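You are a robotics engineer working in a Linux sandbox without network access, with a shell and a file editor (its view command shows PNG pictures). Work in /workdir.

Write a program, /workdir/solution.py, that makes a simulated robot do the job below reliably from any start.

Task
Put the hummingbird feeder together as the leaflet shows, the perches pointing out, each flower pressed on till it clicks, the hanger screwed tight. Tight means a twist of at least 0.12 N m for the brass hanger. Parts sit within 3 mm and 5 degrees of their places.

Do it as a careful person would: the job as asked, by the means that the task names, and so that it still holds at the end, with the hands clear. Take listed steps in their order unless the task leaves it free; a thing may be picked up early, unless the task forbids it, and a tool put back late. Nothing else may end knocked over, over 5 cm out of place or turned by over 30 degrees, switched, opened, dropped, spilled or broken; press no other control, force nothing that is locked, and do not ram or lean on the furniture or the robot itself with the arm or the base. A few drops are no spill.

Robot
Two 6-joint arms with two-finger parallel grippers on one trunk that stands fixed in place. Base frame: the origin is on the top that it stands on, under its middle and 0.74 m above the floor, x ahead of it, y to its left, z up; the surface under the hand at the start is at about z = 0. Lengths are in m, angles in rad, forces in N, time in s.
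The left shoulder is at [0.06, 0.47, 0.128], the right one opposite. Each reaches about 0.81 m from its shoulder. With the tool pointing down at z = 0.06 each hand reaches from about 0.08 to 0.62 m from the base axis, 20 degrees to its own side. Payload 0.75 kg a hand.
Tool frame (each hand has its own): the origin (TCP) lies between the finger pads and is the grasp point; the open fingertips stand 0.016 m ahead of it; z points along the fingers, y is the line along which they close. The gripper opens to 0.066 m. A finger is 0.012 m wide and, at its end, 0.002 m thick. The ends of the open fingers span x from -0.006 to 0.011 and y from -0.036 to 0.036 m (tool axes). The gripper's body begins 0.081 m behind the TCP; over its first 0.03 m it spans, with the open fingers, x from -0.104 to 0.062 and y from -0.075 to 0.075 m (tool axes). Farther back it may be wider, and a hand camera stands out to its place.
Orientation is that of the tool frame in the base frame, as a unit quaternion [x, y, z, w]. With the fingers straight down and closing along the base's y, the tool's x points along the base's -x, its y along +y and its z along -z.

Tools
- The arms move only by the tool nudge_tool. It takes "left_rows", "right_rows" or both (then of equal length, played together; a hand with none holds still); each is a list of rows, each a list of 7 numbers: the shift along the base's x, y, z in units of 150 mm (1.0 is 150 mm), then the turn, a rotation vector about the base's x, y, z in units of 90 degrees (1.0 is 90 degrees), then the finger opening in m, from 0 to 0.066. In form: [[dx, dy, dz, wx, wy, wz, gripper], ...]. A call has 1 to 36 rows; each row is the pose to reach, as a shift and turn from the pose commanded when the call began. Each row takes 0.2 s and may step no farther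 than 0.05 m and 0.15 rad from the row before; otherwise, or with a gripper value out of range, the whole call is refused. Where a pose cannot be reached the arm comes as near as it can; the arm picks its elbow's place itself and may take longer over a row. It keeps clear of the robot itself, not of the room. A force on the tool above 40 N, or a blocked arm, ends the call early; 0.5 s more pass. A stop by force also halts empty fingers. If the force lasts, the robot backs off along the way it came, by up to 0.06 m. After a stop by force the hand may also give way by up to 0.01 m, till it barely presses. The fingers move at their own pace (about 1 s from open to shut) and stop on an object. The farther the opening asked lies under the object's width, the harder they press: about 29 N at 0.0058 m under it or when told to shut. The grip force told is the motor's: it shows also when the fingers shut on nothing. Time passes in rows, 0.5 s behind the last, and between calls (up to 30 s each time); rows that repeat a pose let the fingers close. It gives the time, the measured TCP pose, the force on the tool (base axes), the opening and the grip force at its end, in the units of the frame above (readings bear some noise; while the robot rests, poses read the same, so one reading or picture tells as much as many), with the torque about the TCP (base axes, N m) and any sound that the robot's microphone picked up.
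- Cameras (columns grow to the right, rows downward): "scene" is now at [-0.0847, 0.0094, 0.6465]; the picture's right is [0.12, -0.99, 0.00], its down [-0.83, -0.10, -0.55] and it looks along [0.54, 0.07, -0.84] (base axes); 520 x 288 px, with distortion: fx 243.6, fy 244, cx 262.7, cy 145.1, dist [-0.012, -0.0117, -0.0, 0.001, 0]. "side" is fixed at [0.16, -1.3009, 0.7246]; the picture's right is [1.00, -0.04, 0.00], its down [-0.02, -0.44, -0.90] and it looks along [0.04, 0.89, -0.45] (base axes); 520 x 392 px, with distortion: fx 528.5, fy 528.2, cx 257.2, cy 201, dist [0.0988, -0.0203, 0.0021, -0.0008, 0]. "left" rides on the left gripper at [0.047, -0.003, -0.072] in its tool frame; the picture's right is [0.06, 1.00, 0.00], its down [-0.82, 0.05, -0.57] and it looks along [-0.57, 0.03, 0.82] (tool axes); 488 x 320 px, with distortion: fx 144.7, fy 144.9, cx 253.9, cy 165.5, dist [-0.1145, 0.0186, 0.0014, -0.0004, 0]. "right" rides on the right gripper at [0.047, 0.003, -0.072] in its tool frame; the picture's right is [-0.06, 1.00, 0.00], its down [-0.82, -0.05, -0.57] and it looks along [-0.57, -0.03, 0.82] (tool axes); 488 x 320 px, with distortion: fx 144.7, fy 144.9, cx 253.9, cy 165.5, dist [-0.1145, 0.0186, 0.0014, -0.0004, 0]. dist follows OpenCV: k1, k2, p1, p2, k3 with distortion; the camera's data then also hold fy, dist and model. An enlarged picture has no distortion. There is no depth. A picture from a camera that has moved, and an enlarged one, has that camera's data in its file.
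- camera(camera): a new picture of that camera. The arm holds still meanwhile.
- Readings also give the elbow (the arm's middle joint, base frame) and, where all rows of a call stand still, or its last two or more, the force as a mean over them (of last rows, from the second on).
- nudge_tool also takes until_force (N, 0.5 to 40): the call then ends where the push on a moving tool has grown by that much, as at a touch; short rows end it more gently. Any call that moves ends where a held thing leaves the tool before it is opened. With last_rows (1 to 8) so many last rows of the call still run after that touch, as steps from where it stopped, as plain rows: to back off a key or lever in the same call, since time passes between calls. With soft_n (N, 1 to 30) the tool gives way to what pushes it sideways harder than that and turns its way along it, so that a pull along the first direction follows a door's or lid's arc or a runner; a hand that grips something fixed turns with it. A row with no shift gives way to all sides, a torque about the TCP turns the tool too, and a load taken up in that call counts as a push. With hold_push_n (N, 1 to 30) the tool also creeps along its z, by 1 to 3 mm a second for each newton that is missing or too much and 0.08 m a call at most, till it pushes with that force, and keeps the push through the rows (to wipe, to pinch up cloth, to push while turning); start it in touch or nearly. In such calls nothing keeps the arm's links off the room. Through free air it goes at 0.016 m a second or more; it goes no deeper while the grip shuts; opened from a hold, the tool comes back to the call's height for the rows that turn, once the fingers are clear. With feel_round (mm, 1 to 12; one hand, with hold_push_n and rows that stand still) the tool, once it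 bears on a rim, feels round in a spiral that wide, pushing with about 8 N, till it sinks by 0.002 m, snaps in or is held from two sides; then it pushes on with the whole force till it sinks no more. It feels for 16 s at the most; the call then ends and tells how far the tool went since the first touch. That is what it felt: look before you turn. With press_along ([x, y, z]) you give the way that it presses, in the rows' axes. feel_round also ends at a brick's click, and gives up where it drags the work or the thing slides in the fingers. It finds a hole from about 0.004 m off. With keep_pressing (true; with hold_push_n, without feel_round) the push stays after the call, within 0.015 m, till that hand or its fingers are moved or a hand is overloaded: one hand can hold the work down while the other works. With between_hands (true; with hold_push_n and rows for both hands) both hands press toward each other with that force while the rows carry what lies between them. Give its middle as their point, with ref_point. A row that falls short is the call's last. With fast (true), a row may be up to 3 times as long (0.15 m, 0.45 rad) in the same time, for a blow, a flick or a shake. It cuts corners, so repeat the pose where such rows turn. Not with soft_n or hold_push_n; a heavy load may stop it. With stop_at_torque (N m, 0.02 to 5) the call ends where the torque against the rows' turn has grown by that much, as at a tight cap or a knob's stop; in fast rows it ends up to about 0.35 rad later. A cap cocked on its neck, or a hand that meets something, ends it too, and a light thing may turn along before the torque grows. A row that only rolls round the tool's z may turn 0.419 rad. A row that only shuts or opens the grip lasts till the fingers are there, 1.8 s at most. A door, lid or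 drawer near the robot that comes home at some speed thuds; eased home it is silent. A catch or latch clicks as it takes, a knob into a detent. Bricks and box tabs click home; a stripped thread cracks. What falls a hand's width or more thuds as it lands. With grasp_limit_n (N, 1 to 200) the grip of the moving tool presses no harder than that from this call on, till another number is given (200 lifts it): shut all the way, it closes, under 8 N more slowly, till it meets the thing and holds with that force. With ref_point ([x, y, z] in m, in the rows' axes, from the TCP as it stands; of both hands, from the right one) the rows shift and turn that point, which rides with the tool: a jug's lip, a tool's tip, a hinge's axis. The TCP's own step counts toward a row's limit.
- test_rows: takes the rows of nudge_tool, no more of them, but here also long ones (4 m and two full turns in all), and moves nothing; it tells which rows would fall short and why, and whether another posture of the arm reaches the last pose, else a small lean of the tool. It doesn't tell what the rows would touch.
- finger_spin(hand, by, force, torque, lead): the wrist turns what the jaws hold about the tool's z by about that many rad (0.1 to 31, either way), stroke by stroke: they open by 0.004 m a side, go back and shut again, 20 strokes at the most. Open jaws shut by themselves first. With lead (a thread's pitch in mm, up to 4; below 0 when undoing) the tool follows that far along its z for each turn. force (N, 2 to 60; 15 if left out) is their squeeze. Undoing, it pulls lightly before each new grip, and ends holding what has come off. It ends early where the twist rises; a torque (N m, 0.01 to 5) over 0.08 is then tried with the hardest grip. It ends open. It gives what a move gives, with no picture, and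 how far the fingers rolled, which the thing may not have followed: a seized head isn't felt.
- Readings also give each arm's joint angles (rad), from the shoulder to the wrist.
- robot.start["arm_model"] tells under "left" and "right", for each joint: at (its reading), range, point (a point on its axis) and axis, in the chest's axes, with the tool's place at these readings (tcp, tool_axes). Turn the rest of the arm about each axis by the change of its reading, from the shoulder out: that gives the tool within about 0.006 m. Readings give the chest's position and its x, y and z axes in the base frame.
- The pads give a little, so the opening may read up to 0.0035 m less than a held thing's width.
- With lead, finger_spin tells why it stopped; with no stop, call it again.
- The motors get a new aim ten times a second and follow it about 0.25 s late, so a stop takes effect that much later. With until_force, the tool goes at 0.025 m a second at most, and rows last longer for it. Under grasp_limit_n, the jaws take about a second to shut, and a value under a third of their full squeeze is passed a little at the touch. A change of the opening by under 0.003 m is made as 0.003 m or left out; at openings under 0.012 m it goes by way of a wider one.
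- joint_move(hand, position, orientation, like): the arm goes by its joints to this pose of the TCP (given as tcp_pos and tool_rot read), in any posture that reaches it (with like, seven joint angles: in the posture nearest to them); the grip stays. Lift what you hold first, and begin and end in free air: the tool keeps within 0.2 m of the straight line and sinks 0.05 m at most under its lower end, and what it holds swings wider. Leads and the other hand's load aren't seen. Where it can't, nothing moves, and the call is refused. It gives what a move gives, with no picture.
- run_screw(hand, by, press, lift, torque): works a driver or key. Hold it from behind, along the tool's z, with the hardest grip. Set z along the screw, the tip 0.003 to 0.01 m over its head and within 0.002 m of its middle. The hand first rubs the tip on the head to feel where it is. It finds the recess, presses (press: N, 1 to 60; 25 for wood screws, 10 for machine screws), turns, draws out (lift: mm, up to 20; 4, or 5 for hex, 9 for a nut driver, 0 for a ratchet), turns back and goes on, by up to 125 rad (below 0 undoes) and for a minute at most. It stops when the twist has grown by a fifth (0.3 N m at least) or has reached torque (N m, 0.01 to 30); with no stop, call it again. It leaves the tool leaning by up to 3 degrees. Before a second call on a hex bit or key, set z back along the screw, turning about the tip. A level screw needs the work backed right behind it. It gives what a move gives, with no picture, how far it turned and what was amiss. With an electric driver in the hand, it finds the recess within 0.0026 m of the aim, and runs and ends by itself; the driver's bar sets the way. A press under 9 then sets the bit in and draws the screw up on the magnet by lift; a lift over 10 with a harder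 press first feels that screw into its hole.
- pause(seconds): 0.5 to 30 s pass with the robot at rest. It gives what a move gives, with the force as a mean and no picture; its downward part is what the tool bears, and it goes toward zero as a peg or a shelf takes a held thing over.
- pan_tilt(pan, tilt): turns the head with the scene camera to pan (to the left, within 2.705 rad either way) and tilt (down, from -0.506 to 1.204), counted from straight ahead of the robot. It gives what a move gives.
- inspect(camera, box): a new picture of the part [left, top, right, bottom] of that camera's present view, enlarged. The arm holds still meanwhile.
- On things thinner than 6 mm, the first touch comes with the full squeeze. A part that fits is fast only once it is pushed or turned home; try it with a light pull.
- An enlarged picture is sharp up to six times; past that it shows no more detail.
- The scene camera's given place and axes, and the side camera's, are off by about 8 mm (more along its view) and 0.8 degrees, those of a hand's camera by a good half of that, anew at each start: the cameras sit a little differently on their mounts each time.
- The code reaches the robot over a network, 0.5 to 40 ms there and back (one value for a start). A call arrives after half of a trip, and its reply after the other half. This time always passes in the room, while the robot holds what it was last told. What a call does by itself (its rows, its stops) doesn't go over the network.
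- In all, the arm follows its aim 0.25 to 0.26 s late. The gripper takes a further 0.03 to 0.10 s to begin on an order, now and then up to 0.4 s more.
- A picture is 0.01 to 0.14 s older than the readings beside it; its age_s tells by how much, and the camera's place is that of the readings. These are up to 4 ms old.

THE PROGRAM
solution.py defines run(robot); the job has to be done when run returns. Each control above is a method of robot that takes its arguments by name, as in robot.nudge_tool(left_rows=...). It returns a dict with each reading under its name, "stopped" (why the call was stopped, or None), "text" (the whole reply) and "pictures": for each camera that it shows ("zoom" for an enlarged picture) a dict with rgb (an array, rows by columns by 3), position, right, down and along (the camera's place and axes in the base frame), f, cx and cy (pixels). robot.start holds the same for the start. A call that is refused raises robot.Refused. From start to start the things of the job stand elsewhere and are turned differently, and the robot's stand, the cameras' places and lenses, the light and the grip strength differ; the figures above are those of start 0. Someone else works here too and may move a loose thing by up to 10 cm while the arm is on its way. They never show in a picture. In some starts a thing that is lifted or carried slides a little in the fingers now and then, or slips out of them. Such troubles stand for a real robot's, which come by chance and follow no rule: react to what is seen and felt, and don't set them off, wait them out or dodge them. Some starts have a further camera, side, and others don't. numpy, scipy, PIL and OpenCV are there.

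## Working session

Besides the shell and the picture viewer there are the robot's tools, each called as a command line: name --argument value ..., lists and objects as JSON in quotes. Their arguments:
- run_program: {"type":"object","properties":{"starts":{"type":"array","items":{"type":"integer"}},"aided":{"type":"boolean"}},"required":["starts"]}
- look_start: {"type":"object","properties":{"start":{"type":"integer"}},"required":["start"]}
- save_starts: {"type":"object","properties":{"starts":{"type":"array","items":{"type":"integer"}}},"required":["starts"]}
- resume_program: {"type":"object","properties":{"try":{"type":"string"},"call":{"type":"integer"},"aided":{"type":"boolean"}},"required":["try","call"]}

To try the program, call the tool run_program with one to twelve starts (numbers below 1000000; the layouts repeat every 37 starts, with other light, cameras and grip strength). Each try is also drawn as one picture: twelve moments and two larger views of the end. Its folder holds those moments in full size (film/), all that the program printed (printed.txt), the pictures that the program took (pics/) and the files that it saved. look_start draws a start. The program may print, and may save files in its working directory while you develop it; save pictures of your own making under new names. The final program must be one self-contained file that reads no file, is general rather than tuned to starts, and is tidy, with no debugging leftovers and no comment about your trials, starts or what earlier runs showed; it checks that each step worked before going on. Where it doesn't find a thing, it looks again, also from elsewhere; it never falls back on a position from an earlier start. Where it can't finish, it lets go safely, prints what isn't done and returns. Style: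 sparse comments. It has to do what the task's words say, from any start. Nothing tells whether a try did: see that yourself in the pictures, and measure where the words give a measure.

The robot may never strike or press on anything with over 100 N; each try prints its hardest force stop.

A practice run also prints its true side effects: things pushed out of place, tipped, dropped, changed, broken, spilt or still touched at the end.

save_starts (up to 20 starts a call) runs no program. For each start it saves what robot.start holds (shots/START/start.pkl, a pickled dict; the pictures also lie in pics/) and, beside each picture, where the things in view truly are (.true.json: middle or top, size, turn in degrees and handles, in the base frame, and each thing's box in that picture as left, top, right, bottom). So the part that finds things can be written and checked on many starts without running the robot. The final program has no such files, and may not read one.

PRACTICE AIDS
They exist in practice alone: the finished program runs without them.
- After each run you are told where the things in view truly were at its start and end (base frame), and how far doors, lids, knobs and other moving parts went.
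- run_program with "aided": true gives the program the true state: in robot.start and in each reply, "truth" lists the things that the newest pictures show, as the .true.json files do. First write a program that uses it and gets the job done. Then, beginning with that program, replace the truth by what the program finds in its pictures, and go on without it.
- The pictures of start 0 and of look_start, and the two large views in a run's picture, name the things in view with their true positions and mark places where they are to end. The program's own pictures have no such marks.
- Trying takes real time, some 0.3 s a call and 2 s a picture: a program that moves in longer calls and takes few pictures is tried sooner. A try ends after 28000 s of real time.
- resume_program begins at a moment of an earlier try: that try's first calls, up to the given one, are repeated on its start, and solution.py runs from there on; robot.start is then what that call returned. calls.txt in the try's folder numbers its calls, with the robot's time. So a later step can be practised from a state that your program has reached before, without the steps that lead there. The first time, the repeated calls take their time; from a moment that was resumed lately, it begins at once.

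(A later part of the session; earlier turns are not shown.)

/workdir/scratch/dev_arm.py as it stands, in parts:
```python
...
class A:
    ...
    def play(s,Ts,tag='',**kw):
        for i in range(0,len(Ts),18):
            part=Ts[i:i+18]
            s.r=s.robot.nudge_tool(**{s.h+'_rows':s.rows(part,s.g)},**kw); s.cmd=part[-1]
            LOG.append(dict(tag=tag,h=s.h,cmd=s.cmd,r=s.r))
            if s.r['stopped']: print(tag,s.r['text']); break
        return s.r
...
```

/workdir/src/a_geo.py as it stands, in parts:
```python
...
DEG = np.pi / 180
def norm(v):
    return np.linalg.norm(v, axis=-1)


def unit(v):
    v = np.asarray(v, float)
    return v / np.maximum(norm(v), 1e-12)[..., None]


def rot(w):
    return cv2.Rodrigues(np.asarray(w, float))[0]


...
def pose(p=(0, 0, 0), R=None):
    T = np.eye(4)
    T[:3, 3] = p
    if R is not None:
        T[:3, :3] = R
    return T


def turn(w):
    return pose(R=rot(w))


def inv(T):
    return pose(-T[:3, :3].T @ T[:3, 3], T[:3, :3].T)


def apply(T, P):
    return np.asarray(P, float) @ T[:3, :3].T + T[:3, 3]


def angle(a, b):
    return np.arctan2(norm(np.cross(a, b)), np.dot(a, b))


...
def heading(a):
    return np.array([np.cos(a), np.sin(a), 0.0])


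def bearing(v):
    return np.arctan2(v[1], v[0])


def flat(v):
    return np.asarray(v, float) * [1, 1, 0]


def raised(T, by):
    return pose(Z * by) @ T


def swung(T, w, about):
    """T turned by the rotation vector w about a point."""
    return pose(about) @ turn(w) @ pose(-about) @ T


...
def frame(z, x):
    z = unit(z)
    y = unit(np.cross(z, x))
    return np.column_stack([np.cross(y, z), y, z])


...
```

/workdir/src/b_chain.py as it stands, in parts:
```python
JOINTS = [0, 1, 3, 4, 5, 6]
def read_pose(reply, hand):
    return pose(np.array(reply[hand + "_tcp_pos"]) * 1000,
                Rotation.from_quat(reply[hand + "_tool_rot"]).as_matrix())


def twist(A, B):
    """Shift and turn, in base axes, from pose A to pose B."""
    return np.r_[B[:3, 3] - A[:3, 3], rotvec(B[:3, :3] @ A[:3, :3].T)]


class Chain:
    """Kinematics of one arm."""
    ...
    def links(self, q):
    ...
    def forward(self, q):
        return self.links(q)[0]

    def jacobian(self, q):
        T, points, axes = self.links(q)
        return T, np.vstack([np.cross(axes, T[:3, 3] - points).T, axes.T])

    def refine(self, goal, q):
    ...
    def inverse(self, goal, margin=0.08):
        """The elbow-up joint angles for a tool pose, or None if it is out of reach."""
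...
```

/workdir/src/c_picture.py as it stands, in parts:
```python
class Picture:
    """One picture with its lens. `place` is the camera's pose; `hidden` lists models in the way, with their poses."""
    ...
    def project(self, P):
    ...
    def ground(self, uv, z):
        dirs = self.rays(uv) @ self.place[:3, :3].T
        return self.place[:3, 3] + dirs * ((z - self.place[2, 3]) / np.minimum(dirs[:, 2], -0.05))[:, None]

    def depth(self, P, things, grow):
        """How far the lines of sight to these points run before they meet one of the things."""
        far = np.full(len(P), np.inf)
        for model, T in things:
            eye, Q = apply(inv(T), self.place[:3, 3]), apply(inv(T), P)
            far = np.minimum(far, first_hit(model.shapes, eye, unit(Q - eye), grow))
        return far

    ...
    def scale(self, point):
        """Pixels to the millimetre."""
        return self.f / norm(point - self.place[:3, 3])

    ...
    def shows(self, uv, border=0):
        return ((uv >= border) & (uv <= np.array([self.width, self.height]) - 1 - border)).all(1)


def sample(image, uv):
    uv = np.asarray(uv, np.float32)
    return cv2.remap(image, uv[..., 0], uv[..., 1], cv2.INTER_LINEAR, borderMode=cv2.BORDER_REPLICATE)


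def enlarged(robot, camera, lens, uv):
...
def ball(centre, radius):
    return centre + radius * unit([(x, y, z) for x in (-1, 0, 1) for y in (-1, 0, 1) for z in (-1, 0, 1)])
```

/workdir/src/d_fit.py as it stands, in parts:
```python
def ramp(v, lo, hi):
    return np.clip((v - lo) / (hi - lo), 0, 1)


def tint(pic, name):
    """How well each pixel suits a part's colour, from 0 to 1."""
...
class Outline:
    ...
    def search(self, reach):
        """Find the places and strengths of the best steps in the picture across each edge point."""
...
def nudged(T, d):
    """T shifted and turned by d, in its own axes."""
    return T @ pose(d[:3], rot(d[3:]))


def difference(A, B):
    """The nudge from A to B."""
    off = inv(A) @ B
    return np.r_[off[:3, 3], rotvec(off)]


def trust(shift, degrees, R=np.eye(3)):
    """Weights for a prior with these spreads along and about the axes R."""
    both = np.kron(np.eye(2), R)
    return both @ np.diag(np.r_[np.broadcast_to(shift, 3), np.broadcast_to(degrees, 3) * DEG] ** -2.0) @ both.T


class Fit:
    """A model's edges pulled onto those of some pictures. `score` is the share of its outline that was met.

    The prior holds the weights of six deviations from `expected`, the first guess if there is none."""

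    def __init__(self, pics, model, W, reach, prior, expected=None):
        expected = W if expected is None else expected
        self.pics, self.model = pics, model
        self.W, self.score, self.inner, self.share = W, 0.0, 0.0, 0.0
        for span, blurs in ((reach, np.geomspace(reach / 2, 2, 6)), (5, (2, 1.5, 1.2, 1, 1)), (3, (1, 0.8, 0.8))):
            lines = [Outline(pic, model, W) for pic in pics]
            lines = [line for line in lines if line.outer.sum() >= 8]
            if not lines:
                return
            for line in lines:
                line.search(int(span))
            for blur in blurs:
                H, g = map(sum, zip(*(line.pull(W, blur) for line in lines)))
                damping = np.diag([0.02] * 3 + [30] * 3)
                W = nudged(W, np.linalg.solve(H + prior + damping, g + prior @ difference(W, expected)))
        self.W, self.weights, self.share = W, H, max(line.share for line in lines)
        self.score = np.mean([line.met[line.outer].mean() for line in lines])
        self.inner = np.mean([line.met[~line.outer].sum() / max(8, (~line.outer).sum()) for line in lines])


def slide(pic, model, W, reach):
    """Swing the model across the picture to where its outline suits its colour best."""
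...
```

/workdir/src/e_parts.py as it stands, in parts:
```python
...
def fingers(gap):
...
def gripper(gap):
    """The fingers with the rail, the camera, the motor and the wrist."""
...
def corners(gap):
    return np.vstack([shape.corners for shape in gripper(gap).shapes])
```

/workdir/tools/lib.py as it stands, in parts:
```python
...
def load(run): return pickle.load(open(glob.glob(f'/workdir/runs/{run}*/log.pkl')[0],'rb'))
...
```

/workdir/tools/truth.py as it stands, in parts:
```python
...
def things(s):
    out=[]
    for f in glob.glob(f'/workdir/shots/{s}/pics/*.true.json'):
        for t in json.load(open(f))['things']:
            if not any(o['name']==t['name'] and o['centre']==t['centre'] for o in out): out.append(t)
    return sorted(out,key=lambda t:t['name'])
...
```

```bash
cd /workdir && python3 - <<'E'
s=open('src/d_fit.py').read()
a=s.index("def trust("); b=s.index("class Fit:")
s=s[:a]+'''def trust(shift, degrees, R=np.eye(3), at=(0, 0, 0)):
    """Weights for a prior with these spreads of the point `at`, along and about the axes R."""
    lever = np.eye(6)
    lever[:3, 3:] = np.cross(np.eye(3), at).T
    root = np.kron(np.eye(2), R.T) @ lever / np.r_[np.broadcast_to(shift, 3), np.broadcast_to(degrees, 3) * DEG][:, None]
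    return root.T @ root


'''+s[b:]
open('src/d_fit.py','w').write(s)
E
cat > src/f_arm.py <<'E'
DOWN = np.diag([-1.0, 1.0, -1.0])
ROW_UNITS = np.array([150] * 3 + [np.pi / 2] * 3)
STIFFNESS = np.array([200, 200, 200, 100, 100, 50])
NOTHING = np.zeros((0, 3))


class Trouble(Exception):
    """A step went wrong in a way that a fresh attempt may mend."""


def downward(p, yaw, tilt=0.0):
    """A tool pose with the camera on the side `yaw`; a tilt above 0 lowers the camera."""
    return pose(p, rot(Z * (yaw + np.pi)) @ rot(-Y * tilt) @ DOWN)


def camera_side(T):
    return bearing(T[:3, 1]) + np.pi / 2


def backed(T, by):
    return T @ pose(-Z * by)


class Arm:
    """One arm, moved in true poses: zero errors and the friction of its joints are made up for."""

    def __init__(self, robot, hand):
        self.robot, self.hand = robot, hand
        self.chain = Chain(robot.start, hand)
        self.shoulder = flat(self.chain.points[0])
        self.lens = Picture(robot.start["pictures"][hand])
        self.told_mount = inv(read_pose(robot.start, hand)) @ self.lens.place
        self.mount = self.told_mount
        self.offsets = np.zeros(6)
        self.clicks, self.parked = 0, False
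        self.note(robot.start)
        self.opening, self.load = min(self.gap, 66), None
        self.aim, self.way = self.q.copy(), np.zeros(6)
        self.play = np.array([7, 9, 7, 3, 3, 3]) * 1e-3
        self.doubt = np.tile(np.diag([15e-3, 4e-3]) ** 2, (6, 1, 1))

    def note(self, reply):
        self.reply = reply
        told = np.array(reply[self.hand + "_joint angles"])[JOINTS]
        q = self.chain.refine(read_pose(reply, self.hand), told)
        self.q = told if q is None else q
        self.gap = reply[self.hand + "_finger_gap"] * 1000
        self.force = np.array(reply[self.hand + "_contact_force"])
        self.clicks += "click" in reply["text"]

    def forget_aim(self):
        self.aim = self.q.copy()
        self.doubt[:, 0, 0] += 15e-3 ** 2

    @property
    def tool(self):
        return self.chain.forward(self.q + self.offsets)

    def joints_for(self, T):
        q = self.chain.inverse(T)
        if q is None:
            return None
        q = q - self.offsets
        return q if (q > self.chain.low + 0.08).all() and (q < self.chain.high - 0.08).all() else None

    def strain(self, T):
        """How awkward a pose is: 0 at ease, about 1 with the arm stretched or the wrist at its end."""
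        q = self.joints_for(T)
        if q is None:
            return np.inf
        points = self.chain.links(q + self.offsets)[1]
        return ramp(self.chain.span - norm(points[4] - points[1]), 25, 0) + ramp(abs(q[5]), 2.6, 3.0)

    def rows(self, aims):
        start = self.chain.forward(self.aim)
        return {self.hand + "_rows": [[*twist(start, self.chain.forward(q)) / ROW_UNITS, self.opening / 1000]
                                      for q in aims]}

    def send(self, aims, **options):
        """Command these joint angles, one after the other. Gives the reason if the robot stopped."""
        self.parked, steps = False, [self.aim]
        for q in aims:
            step = twist(self.chain.forward(steps[-1]), self.chain.forward(q))
            n = int(max(norm(step[:3]) / 45, norm(step[3:]) / 0.135)) + 1
            steps += list(np.linspace(steps[-1], q, n + 1)[1:])
        for first in range(1, len(steps), 24):
            part = steps[first:first + 24]
            self.note(self.robot.nudge_tool(**self.rows(part), **options))
            self.aim = part[-1].copy()
            if self.reply["stopped"] or norm(self.aim - self.q) > 0.25:
                self.forget_aim()
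                return self.reply["stopped"] or "it fell short"

    def follow(self, path, free=True):
        """Run through joint angles, leading each joint by its play. In free air, learn from where it ends."""
        aims, last, aim, began = [], self.q, self.aim, self.q
        for q in path:
            moves = np.abs(q - last) > 8e-4
            self.way = np.where(moves, np.sign(q - last), self.way)
            aim = np.where(moves, q + self.way * self.play, aim)
            last = np.where(moves, q, last)
            aims.append(aim)
        stopped = self.send(aims)
        if stopped:
            raise Trouble(f"the {self.hand} arm was stopped: {stopped}")
        if free:
            self.learn(began)

    def learn(self, began):
        """A Kalman step for each joint: how far off the aim is, and how wide the play."""
        far = norm(self.q - began)
        for j, P in enumerate(self.doubt):
            P += np.diag([0.04 * far + 5e-4, 3e-4]) ** 2
            h = np.array([1, self.way[j]])
            miss = self.aim[j] - self.q[j] - self.way[j] * self.play[j]
            if abs(self.q[j] - began[j]) < 1e-3 and -2 * self.play[j] < miss * self.way[j] < 0:
                continue
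            gain = P @ h / (h @ P @ h + (2.5e-3 + min(0.02 * far, 4e-3)) ** 2)
            P -= np.outer(gain, h @ P)
            self.aim[j] -= gain[0] * miss
            self.play[j] = np.clip(self.play[j] + gain[1] * miss, 1e-3, 0.03)

    def limber(self):
        """Rock all joints to and fro to learn their play."""
        middle = self.q
        for side in (1, -1, 1, -1, 1, -1):
            self.follow([middle + side * np.array([6, 6, -6, 6, 6, 6]) * s for s in (5e-4, 1.5e-3)])

    def line(self, goal, q0, step):
        """Joint angles along a straight line of the tool's point."""
        q1 = self.joints_for(goal)
        if q1 is None:
            raise Trouble(f"the {self.hand} arm cannot reach {goal[:3, 3].round()}")
        turns = [self.chain.forward(q0 + (q1 - q0) * s + self.offsets) for s in np.linspace(0, 1, 9)]
        turned = 8 * max(norm(twist(A, B)[3:]) for A, B in zip(turns, turns[1:]))
        p0 = turns[0][:3, 3]
        n = int(max(norm(goal[:3, 3] - p0) / step, turned / 0.12)) + 1
        path = []
        for s in np.arange(1, n + 1) / n:
            q = q0 + (q1 - q0) * s + self.offsets
            on_line = self.chain.refine(pose(p0 + (goal[:3, 3] - p0) * s, self.chain.forward(q)[:3, :3]), q)
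            path.append((q if on_line is None else on_line) - self.offsets)
        return path

    def legs(self, goals, step):
        legs = []
        for goal in goals:
            legs.append(self.line(goal, legs[-1][-1] if legs else self.q, step))
        return legs

    def glide(self, path, free=True):
        before = path[-2] if len(path) > 1 else self.q
        if norm(path[-1] - before) > 0.03:
            path = path[:-1] + [path[-1] + unit(before - path[-1]) * 0.012, path[-1]]
        self.follow(path, free)

    def move(self, *goals, step=35.0, free=True):
        self.glide(sum(self.legs(goals, step), []), free)

    def within_reach(self, T, about=None):
        """T, leant toward the shoulder and turned off the wrist's end as far as it takes."""
        about = T[:3, 3] if about is None else about
        axis = unit(np.cross(about - self.shoulder, Z))
        for lean, spin in itertools.product(range(0, 60, 5), (0, 15, -15)):
            leant = swung(swung(T, Z * spin * DEG, about), axis * lean * DEG, about)
            if self.joints_for(leant) is not None:
                return leant
        return T

    def miss(self, goal):
        return goal[:3, 3] - self.tool[:3, 3]

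    def settle(self, goal, within=0.5, tries=4):
        for _ in range(tries):
            if norm(self.miss(goal) * [1, 1, 0.5]) < within:
                break
            self.move(goal)

    def press(self, force):
        """Bear straight down: each joint's aim is set off by its share of the force."""
        lead = self.chain.jacobian(self.q + self.offsets)[1][2] / 1000 * -force / STIFFNESS
        self.follow([self.q + lead * share for share in (0.7, 1, 1)], free=False)

    def grip(self, opening):
        self.opening = float(np.clip(opening, 0, 66))
        self.send([self.aim])

    def lowest(self, T):
        low = apply(T, corners(round(self.gap)))[:, 2].min()
        return min(low, self.load.kind.lowest(T @ self.load.H)) if self.load else low

    def room(self, T, points):
        """How far the hand and its load stay from these points."""
        P = apply(inv(T), points)
        room = gripper(round(max(self.gap, self.opening))).distance(P)
        return min(room, self.load.kind.bounds.distance(apply(inv(self.load.H), P))) if self.load else room

    def hindered(self, path):
        """The numbers of those joint angles at which the arm would meet the robot's body."""
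        P = flat([self.chain.forward(q + self.offsets)[:3, 3] for q in path])
        if norm(P - self.shoulder).min() > 270 and norm(P).min() > 230:
            return []
        picked = np.unique(np.linspace(0, len(path) - 1, 24).round().astype(int))
        text = self.robot.test_rows(**self.rows([path[k] for k in picked]))["text"]
        short = re.search(r"fall short: rows? ([\d, ]+)", text)
        return [picked[int(k) - 1] for k in re.findall(r"\d+", short[1])] if short else []

    def admits(self, *poses):
        """Whether the arm can take these poses in turn, and the last one with some way to spare."""
        p = flat(poses[-1][:3, 3])
        body = min((self.shoulder, 0 * p), key=lambda centre: norm(centre - p))
        qs = [self.joints_for(T) for T in (*poses, pose(5 * unit(body - p) - 2 * Z) @ poses[-1])]
        if any(q is None for q in qs):
            return False
        return all(k < 3 for k in self.hindered(list(np.linspace(self.q, qs[0], 5)[1:-1]) + qs))

    def routes(self, goal):
        for height in (52, 80, 110, 140, 180):
            ends = [self.within_reach(raised(T, max(0, height - self.lowest(T)))) for T in (self.tool, goal)]
            yield ends
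            if min(T[0, 3] for T in ends) < 260:
                out = [self.within_reach(pose(X * max(0, 260 - T[0, 3])) @ T) for T in ends]
                yield [ends[0], *out, ends[1]]

    def travel(self, goal, tall=NOTHING):
        """Up, across and down, by the lowest route that passes the points of the tall things."""
        fallback = None
        for stops in self.routes(goal):
            try:
                legs = self.legs(stops + [goal], 40)
            except Trouble:
                continue
            across = np.array(sum(legs[1:-1], legs[0][-1:]))
            poses = [self.chain.forward(q + self.offsets) for q in (*across, *(across[1:] + across[:-1]) / 2)]
            if all(self.lowest(T) > 44 and self.room(T, tall) > 11 for T in poses):
                fallback = sum(legs, [])
                if not self.hindered(fallback):
                    break
        if fallback is None:
            raise Trouble(f"the {self.hand} arm finds no way to {goal[:3, 3].round()}")
        self.glide(fallback)

    def park(self, tall=NOTHING):
        if not self.parked:
            self.travel(downward([270, 560 * np.sign(self.shoulder[1]), 200], np.pi), tall)
            self.parked = True

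    def view(self, pic, T):
        """The picture as taken from the tool pose T."""
        pic.tool, pic.place, pic.hidden = T, T @ self.mount, [(fingers(round(self.gap)), T)]
        return pic

    def picture(self, P):
        """An enlarged picture of the hand's camera that takes in these points."""
        uv = self.lens.project(apply(inv(self.tool @ self.mount), P))
        pic = enlarged(self.robot, self.hand, self.lens, uv)
        q = self.chain.refine(pic.place @ inv(self.told_mount), self.q)
        pic.q = self.q if q is None else q
        return self.view(pic, self.chain.forward(pic.q + self.offsets))

    def facing(self, point, distance, yaw, tilt=0.0, lean=15 * DEG):
        """The tool pose from which the camera sees a point `lean` off the fingers' direction."""
        T = downward((0, 0, 0), yaw, tilt)
        seen = self.mount[:3, 3] + distance * np.array([-np.sin(lean), 0, np.cos(lean)])
        return self.within_reach(pose(point - apply(T, seen)) @ T, point)
E
cat > src/g_sight.py <<'E'
TABLE = ((20, -500), (510, 520))
# The ring in which a part's colour should show, and the one in which it should not.
BLOTS = {BASIN: (0, 60, 100, 112), COVER: (0, 68, 85, 95), GASKET: (61, 72, 42, 52), MOAT: (0, 22, 45, 55),
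         FLOWER: (0, 15, 45, 55), PERCH: (0, 9, 45, 55), GUARD: (0, 7, 17, 23), HANGER: (0, 10, 45, 55)}


class TopView:
    """Pictures redrawn as if seen from straight above, at the height of the parts."""

    STEP = 1.5

    def __init__(self, pics, low, high, z=15.0):
        self.low = np.array(low[:2], float)
        grid = np.meshgrid(*(np.arange(a, b, self.STEP) for a, b in zip(low[:2], high[:2])), indexing="ij")
        self.P = np.stack([*grid, np.full(grid[0].shape, z)], -1)
        self.smooth, self.tints = np.full(self.P.shape, 128, np.float32), {}
        P = self.P.reshape(-1, 3)
        for pic in pics:
            uv = pic.pixels(P)
            seen = pic.shows(uv, 1)
            seen[seen] = np.isinf(pic.depth(P[seen], pic.hidden, 3.5))
            seen = seen.reshape(grid[0].shape)
            self.smooth[seen] = sample(pic.smooth, uv.reshape(*seen.shape, 2))[seen]

    def pixels(self, P):
        return ((P[..., :2] - self.low) / self.STEP)[..., ::-1]

    def ring(self, inner, outer):
        s = np.arange(-int(outer / self.STEP), int(outer / self.STEP) + 1) * self.STEP
        r = np.hypot(*np.meshgrid(s, s))
        return ((r >= inner) & (r <= outer)).astype(np.uint8)

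    def spread(self, image, by):
        return cv2.dilate(image, self.ring(0, by))

    def distances(self, taken):
        return cv2.distanceTransform((~taken).astype(np.uint8), cv2.DIST_L2, 5) * self.STEP

    def spots(self, kind, count=8):
        """Where a part of this kind may be, the likeliest place first."""
        own, sizes = tint(self, kind.colour), BLOTS[kind]
        if sizes[1] < 30:
            large = self.distances(own < 0.4) > sizes[1] + 13
            own = own * (self.distances(large) > sizes[1] + 22)
        inside, outside = (cv2.filter2D(own, -1, ring / ring.sum(), borderType=cv2.BORDER_REPLICATE)
                           for ring in (self.ring(*sizes[:2]), self.ring(*sizes[2:])))
        likely = (inside - outside) * (self.P[..., 0] < 500 - sizes[1])
        for body, radius in (((0, 0, 0), 65), ((60, 470, 0), 100), ((60, -470, 0), 100)):
            likely[norm(flat(self.P) - body) < radius] = 0
        found = []
        while len(found) < count and likely.max() > 0.1:
            found.append(self.P.reshape(-1, 3)[likely.argmax()])
            likely[norm(self.P - found[-1]) < max(1.7 * sizes[1], 20)] = 0
        return found


def clutter(pic):
    return np.max([tint(pic, name) for name in ("red", "yellow", "brass", "green", "teal", "dark", "brown")], 0)


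def attitudes(kind):
    """The ways a part may lie, each with a handicap for being unlikely and the degrees that it may be off."""
    def all_round(count, tip=0, spin=0, handicap=0.0, period=360, spread=12):
        R = rot(Y * tip * DEG) @ rot(Z * spin * DEG)
        return [(rot(Z * DEG * period * k / count) @ R, handicap, spread) for k in range(count)]

    if kind is PERCH:
        ways = [(0, 0, 0), (20, 0, 0.02), (-22, 0, 0.02), (20, 90, 0.02), (20, -90, 0.02), (-157, 0, 0.06),
                (50, 0, 0.08), (75, 0, 0.08), (-55, 0, 0.08), (-90, 0, 0.08), (70, 90, 0.08), (70, -90, 0.08)]
        return sum((all_round(24, *way) for way in ways), [])
    if kind is FLOWER:
        return (all_round(5, period=72, spread=2) + all_round(5, 180, 0, 0.05, 72, 2) + all_round(20, 77, 0, 0.02)
                + all_round(20, 72, 36, 0.02) + all_round(12, 25, 0, 0.08) + all_round(12, 50, 0, 0.06)
                + all_round(12, 105, 0, 0.06))
    if kind is GUARD:
        return (all_round(1, spread=2) + all_round(1, 180, 0, 0.05, spread=2) + all_round(20, 78, 0, 0.03)
                + all_round(12, 35, 0, 0.12) + all_round(12, 112, 0, 0.1))
    if kind is HANGER:
        return sum((all_round(36, 93, spin) for spin in (0, 45, 90, 135)), all_round(8, period=180, spread=2))
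    if kind is MOAT:
        return all_round(1, spread=4) + all_round(6, 168, 0, 0.08) + all_round(16, 82, 0, 0.08) + all_round(8, 25, 0, 0.06)
    return all_round(1, spread=5) + all_round(8, 22, 0, 0.06)


def by_holes(pic, W):
    """The cover's pose, turned so that its holes lie where it is least red."""
    holes = np.array([46 * heading(k * np.pi / 2) + 4 * heading(j * np.pi / 3) + 9.5 * Z for k in range(4) for j in range(6)])
    turned = [W @ turn(Z * a * DEG) for a in range(-44, 46, 2)]
    return min(turned, key=lambda V: sample(pic.smooth[..., 0] - pic.smooth[..., 1], pic.pixels(apply(V, holes))[None]).sum())


def worth(fit):
    return fit.score + 0.4 * fit.inner


def polish(pic, kind, W, spread, reach=3.0):
    prior = trust(10, [spread, spread, 12], at=kind.mark)
    fit = Fit([pic], kind.model, W, np.clip(reach * pic.scale(W[:3, 3]), 6, 18), prior)
    if kind is COVER:
        W = fit.W = by_holes(pic, fit.W)
    return Fit([pic], kind.model, fit.W, 6, prior, W)


def identify(pic, kind, at, floors):
    """The best fit of a part of this kind whose bulk shows at a point, or None."""
    trials, uv = [], pic.pixels(at)
    for floor, (R, handicap, spread) in itertools.product(floors, attitudes(kind)):
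        W = pose(R=R)
        height = apply(W, kind.mark)[2] - kind.lowest(W) + floor
        W, score = slide(pic, kind.model, pose(pic.ground(uv, height)[0] - R @ kind.mark, R), 11 * pic.scale(at))
        trials.append((score - handicap, handicap, spread, W))
    fits, tried = [], []
    for score, handicap, spread, W in sorted(trials, key=lambda trial: -trial[0]):
        if len(tried) == 9 or score < 0.12:
            break
        if sum(angle(W[:3, 2], V[:3, 2]) < 0.4 for V in tried) < 3:
            tried.append(W)
            fit = polish(pic, kind, W, spread)
            if fit.score > 0.6 and fit.share > 0.5 and -10 < kind.lowest(fit.W) < max(floors) + 22:
                fits.append((worth(fit) - handicap, fit))
    return max(fits, key=lambda pair: pair[0])[1] if fits else None


def follow_part(pic, kind, W, spread=4):
    """A part's fit near a pose that was seen before."""
    starts = [W, slide(pic, kind.model, W, 7 * pic.scale(W[:3, 3]))[0]]
    return max((polish(pic, kind, start, spread, 2.0) for start in starts), key=worth)


def follow_basin(pic, model, W):
    """The basin's fit, with what is on it, near a pose that was seen before."""
    def fitted(start, degrees=0):
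        prior, start = trust([8, 8, 4], [0.4, 0.4, 5]), start @ turn(Z * degrees * DEG)
        rough = Fit([pic], model, start, np.clip(4 * pic.scale(W[:3, 3]), 8, 18), prior)
        return Fit([pic], model, rough.W, 5, prior, start)

    best = fitted(W)
    if best.score < 0.85:
        slid = slide(pic, model, W, 16 * pic.scale(W[:3, 3]))[0]
        best = max([best] + [fitted(slid, degrees) for degrees in (0, -6, 6)], key=worth)
    return best


def search_basin(pic, model, at, yaw):
    """The basin's fit about a point, however it is turned."""
    starts = [slide(pic, model, pose(flat(at), rot(Z * (yaw + a * DEG))), 25 * pic.scale(at)) for a in range(-40, 46, 5)]
    starts = sorted(starts, key=lambda start: -start[1])[:3]
    return max((follow_basin(pic, model, W) for W, _ in starts), key=worth)


def fit_load(pic, load):
    """The held part's fit. The jaws leave it free only to slide along their faces and to swing about their line."""
    kind, W = load.kind, pic.tool @ load.H
    line = load.H[:3, :3].T @ Y
    loose = kind is FLOWER
    prior = trust([2, 1 if loose else 0.3, 1.5], [4 if loose else 1, 4, 1 if kind is PERCH else 10],
                  frame(Z, np.cross(line, Z)), load.point)
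    reach = np.clip(2.5 * pic.scale(W[:3, 3]), 8, 20)
    best = Fit([pic], kind.model, W, reach, prior)
    if worth(best) < 1.0:
        moves = [(0, 0, 0, a) for a in (-12, 12, -25, 25, -42, 42)] + [(3, 0, 0, 0), (-3, 0, 0, 0), (0, 0, 3.5, 0)]
        for *shift, degrees in moves:
            start = swung(pose(pic.tool[:3, :3] @ shift) @ W, pic.tool[:3, 1] * degrees * DEG, apply(W, load.point))
            fit = Fit([pic], kind.model, Fit([pic], kind.model, start, reach, prior).W, 8, prior)
            best = fit if worth(fit) > worth(best) + 0.06 else best
    return best
E
git mv 2>/dev/null; rm src/g_calibrate.py; cat > src/h_calibrate.py <<'E'
def fit_fingers(arm, pics):
    """The fingers' fit in the camera's axes, which tells where the camera sits on the hand."""
    seen = [copy.copy(pic) for pic in pics]
    for pic in seen:
        pic.place, pic.hidden = np.eye(4), []
    model, told = fingers(arm.gap), inv(arm.told_mount)
    starts = [slide(seen[0], model, nudged(told, [0, 0, dz, 0, 0, 0]), seen[0].f / 12)[0] for dz in (-4, 0, 4)]
    return max((Fit(seen, model, W, 12, trust(5, 0.4), told) for W in starts + [inv(arm.mount)]), key=lambda f: f.score)


def solve_offsets(arm, sights, guess):
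    """Zero errors of the joints, and the basin's pose, from how the camera saw the basin in several postures."""
    def basin(x):
        return pose([x[6], x[7], 0]) @ guess @ turn(Z * x[8] * DEG)

    def misfit(x):
        out = [x[:6] / 3, x[6:] / [10, 10, 3]]
        for q, seen, root in sights:
            camera = arm.chain.forward(q + x[:6] * DEG) @ arm.mount
            out.append(root @ difference(seen, inv(camera) @ basin(x)))
        return np.concatenate(out)

    x = least_squares(misfit, np.r_[arm.offsets / DEG, 0, 0, 0], loss="soft_l1", f_scale=2).x
    arm.offsets = x[:6] * DEG
    return basin(x), norm(misfit(x)[9:].reshape(-1, 6))


def whitening(fit):
    spread = np.linalg.inv(fit.weights + trust(50, 20)) * 4 + np.linalg.inv(trust(0.3, 0.12))
    return np.linalg.cholesky(np.linalg.inv(spread)).T


def sight_basin(pic, basin, sure):
    """The bare basin's fit from an arm whose errors are not yet known."""
    W = slide(pic, BASIN.model, basin, pic.f * (0.05 if sure else 0.2))[0]
    rough = [Fit([pic], BASIN.model, W @ turn(Z * a * DEG), 16, trust(20, 3)) for a in ((0,) if sure > 2 else (0, -6, 6))]
    return max((Fit([pic], BASIN.model, fit.W, 6, trust(20, 3)) for fit in rough), key=lambda fit: fit.score)


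def calibrate(arm, guess):
    """Learn the arm's errors by looking at the basin from all round. Gives the basin's pose."""
    pics, sights, basin, mounted = [], [], guess, False
    home = bearing(arm.shoulder - guess[:3, 3])
    views = ((300, 0, 0), (240, 0, 22), (240, 50, -22), (235, 100, 0), (330, 40, 0), (240, -30, -22), (235, -90, 15))
    arm.opening = 66
    for count, (distance, yaw, tilt) in enumerate(views, 1):
        middle = apply(basin, BASIN.mark)
        T = arm.facing(middle, distance, home + yaw * DEG, tilt * DEG, 26 * DEG)
        if not arm.admits(T):
            continue
        arm.move(T)
        tips = apply(arm.tool, [(x, y, z) for x in (-5, 20) for y in (-48, 48) for z in (15, -10)])
        pics.append(arm.picture(np.vstack([ball(middle, 105 if sights else 150), tips])))
        if len(pics) in (1, 3) or count == len(views):
            fit = fit_fingers(arm, pics)
            if fit.score > 0.5:
                arm.mount, mounted = inv(fit.W), True
        pic = arm.view(pics[-1], pics[-1].tool)
        fit = sight_basin(pic, basin, len(sights))
        if fit.score > 0.6:
            sights.append((pic.q, inv(pic.place) @ fit.W, whitening(fit)))
            basin, misfits = solve_offsets(arm, sights, guess)
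    if len(sights) < 5 or not mounted or np.sort(misfits)[-2] > 8:
        arm.offsets = np.zeros(6)
        raise Trouble(f"the views of the {arm.hand} hand do not agree")
    arm.limber()
    return basin
E
```

```text
(no output)
```

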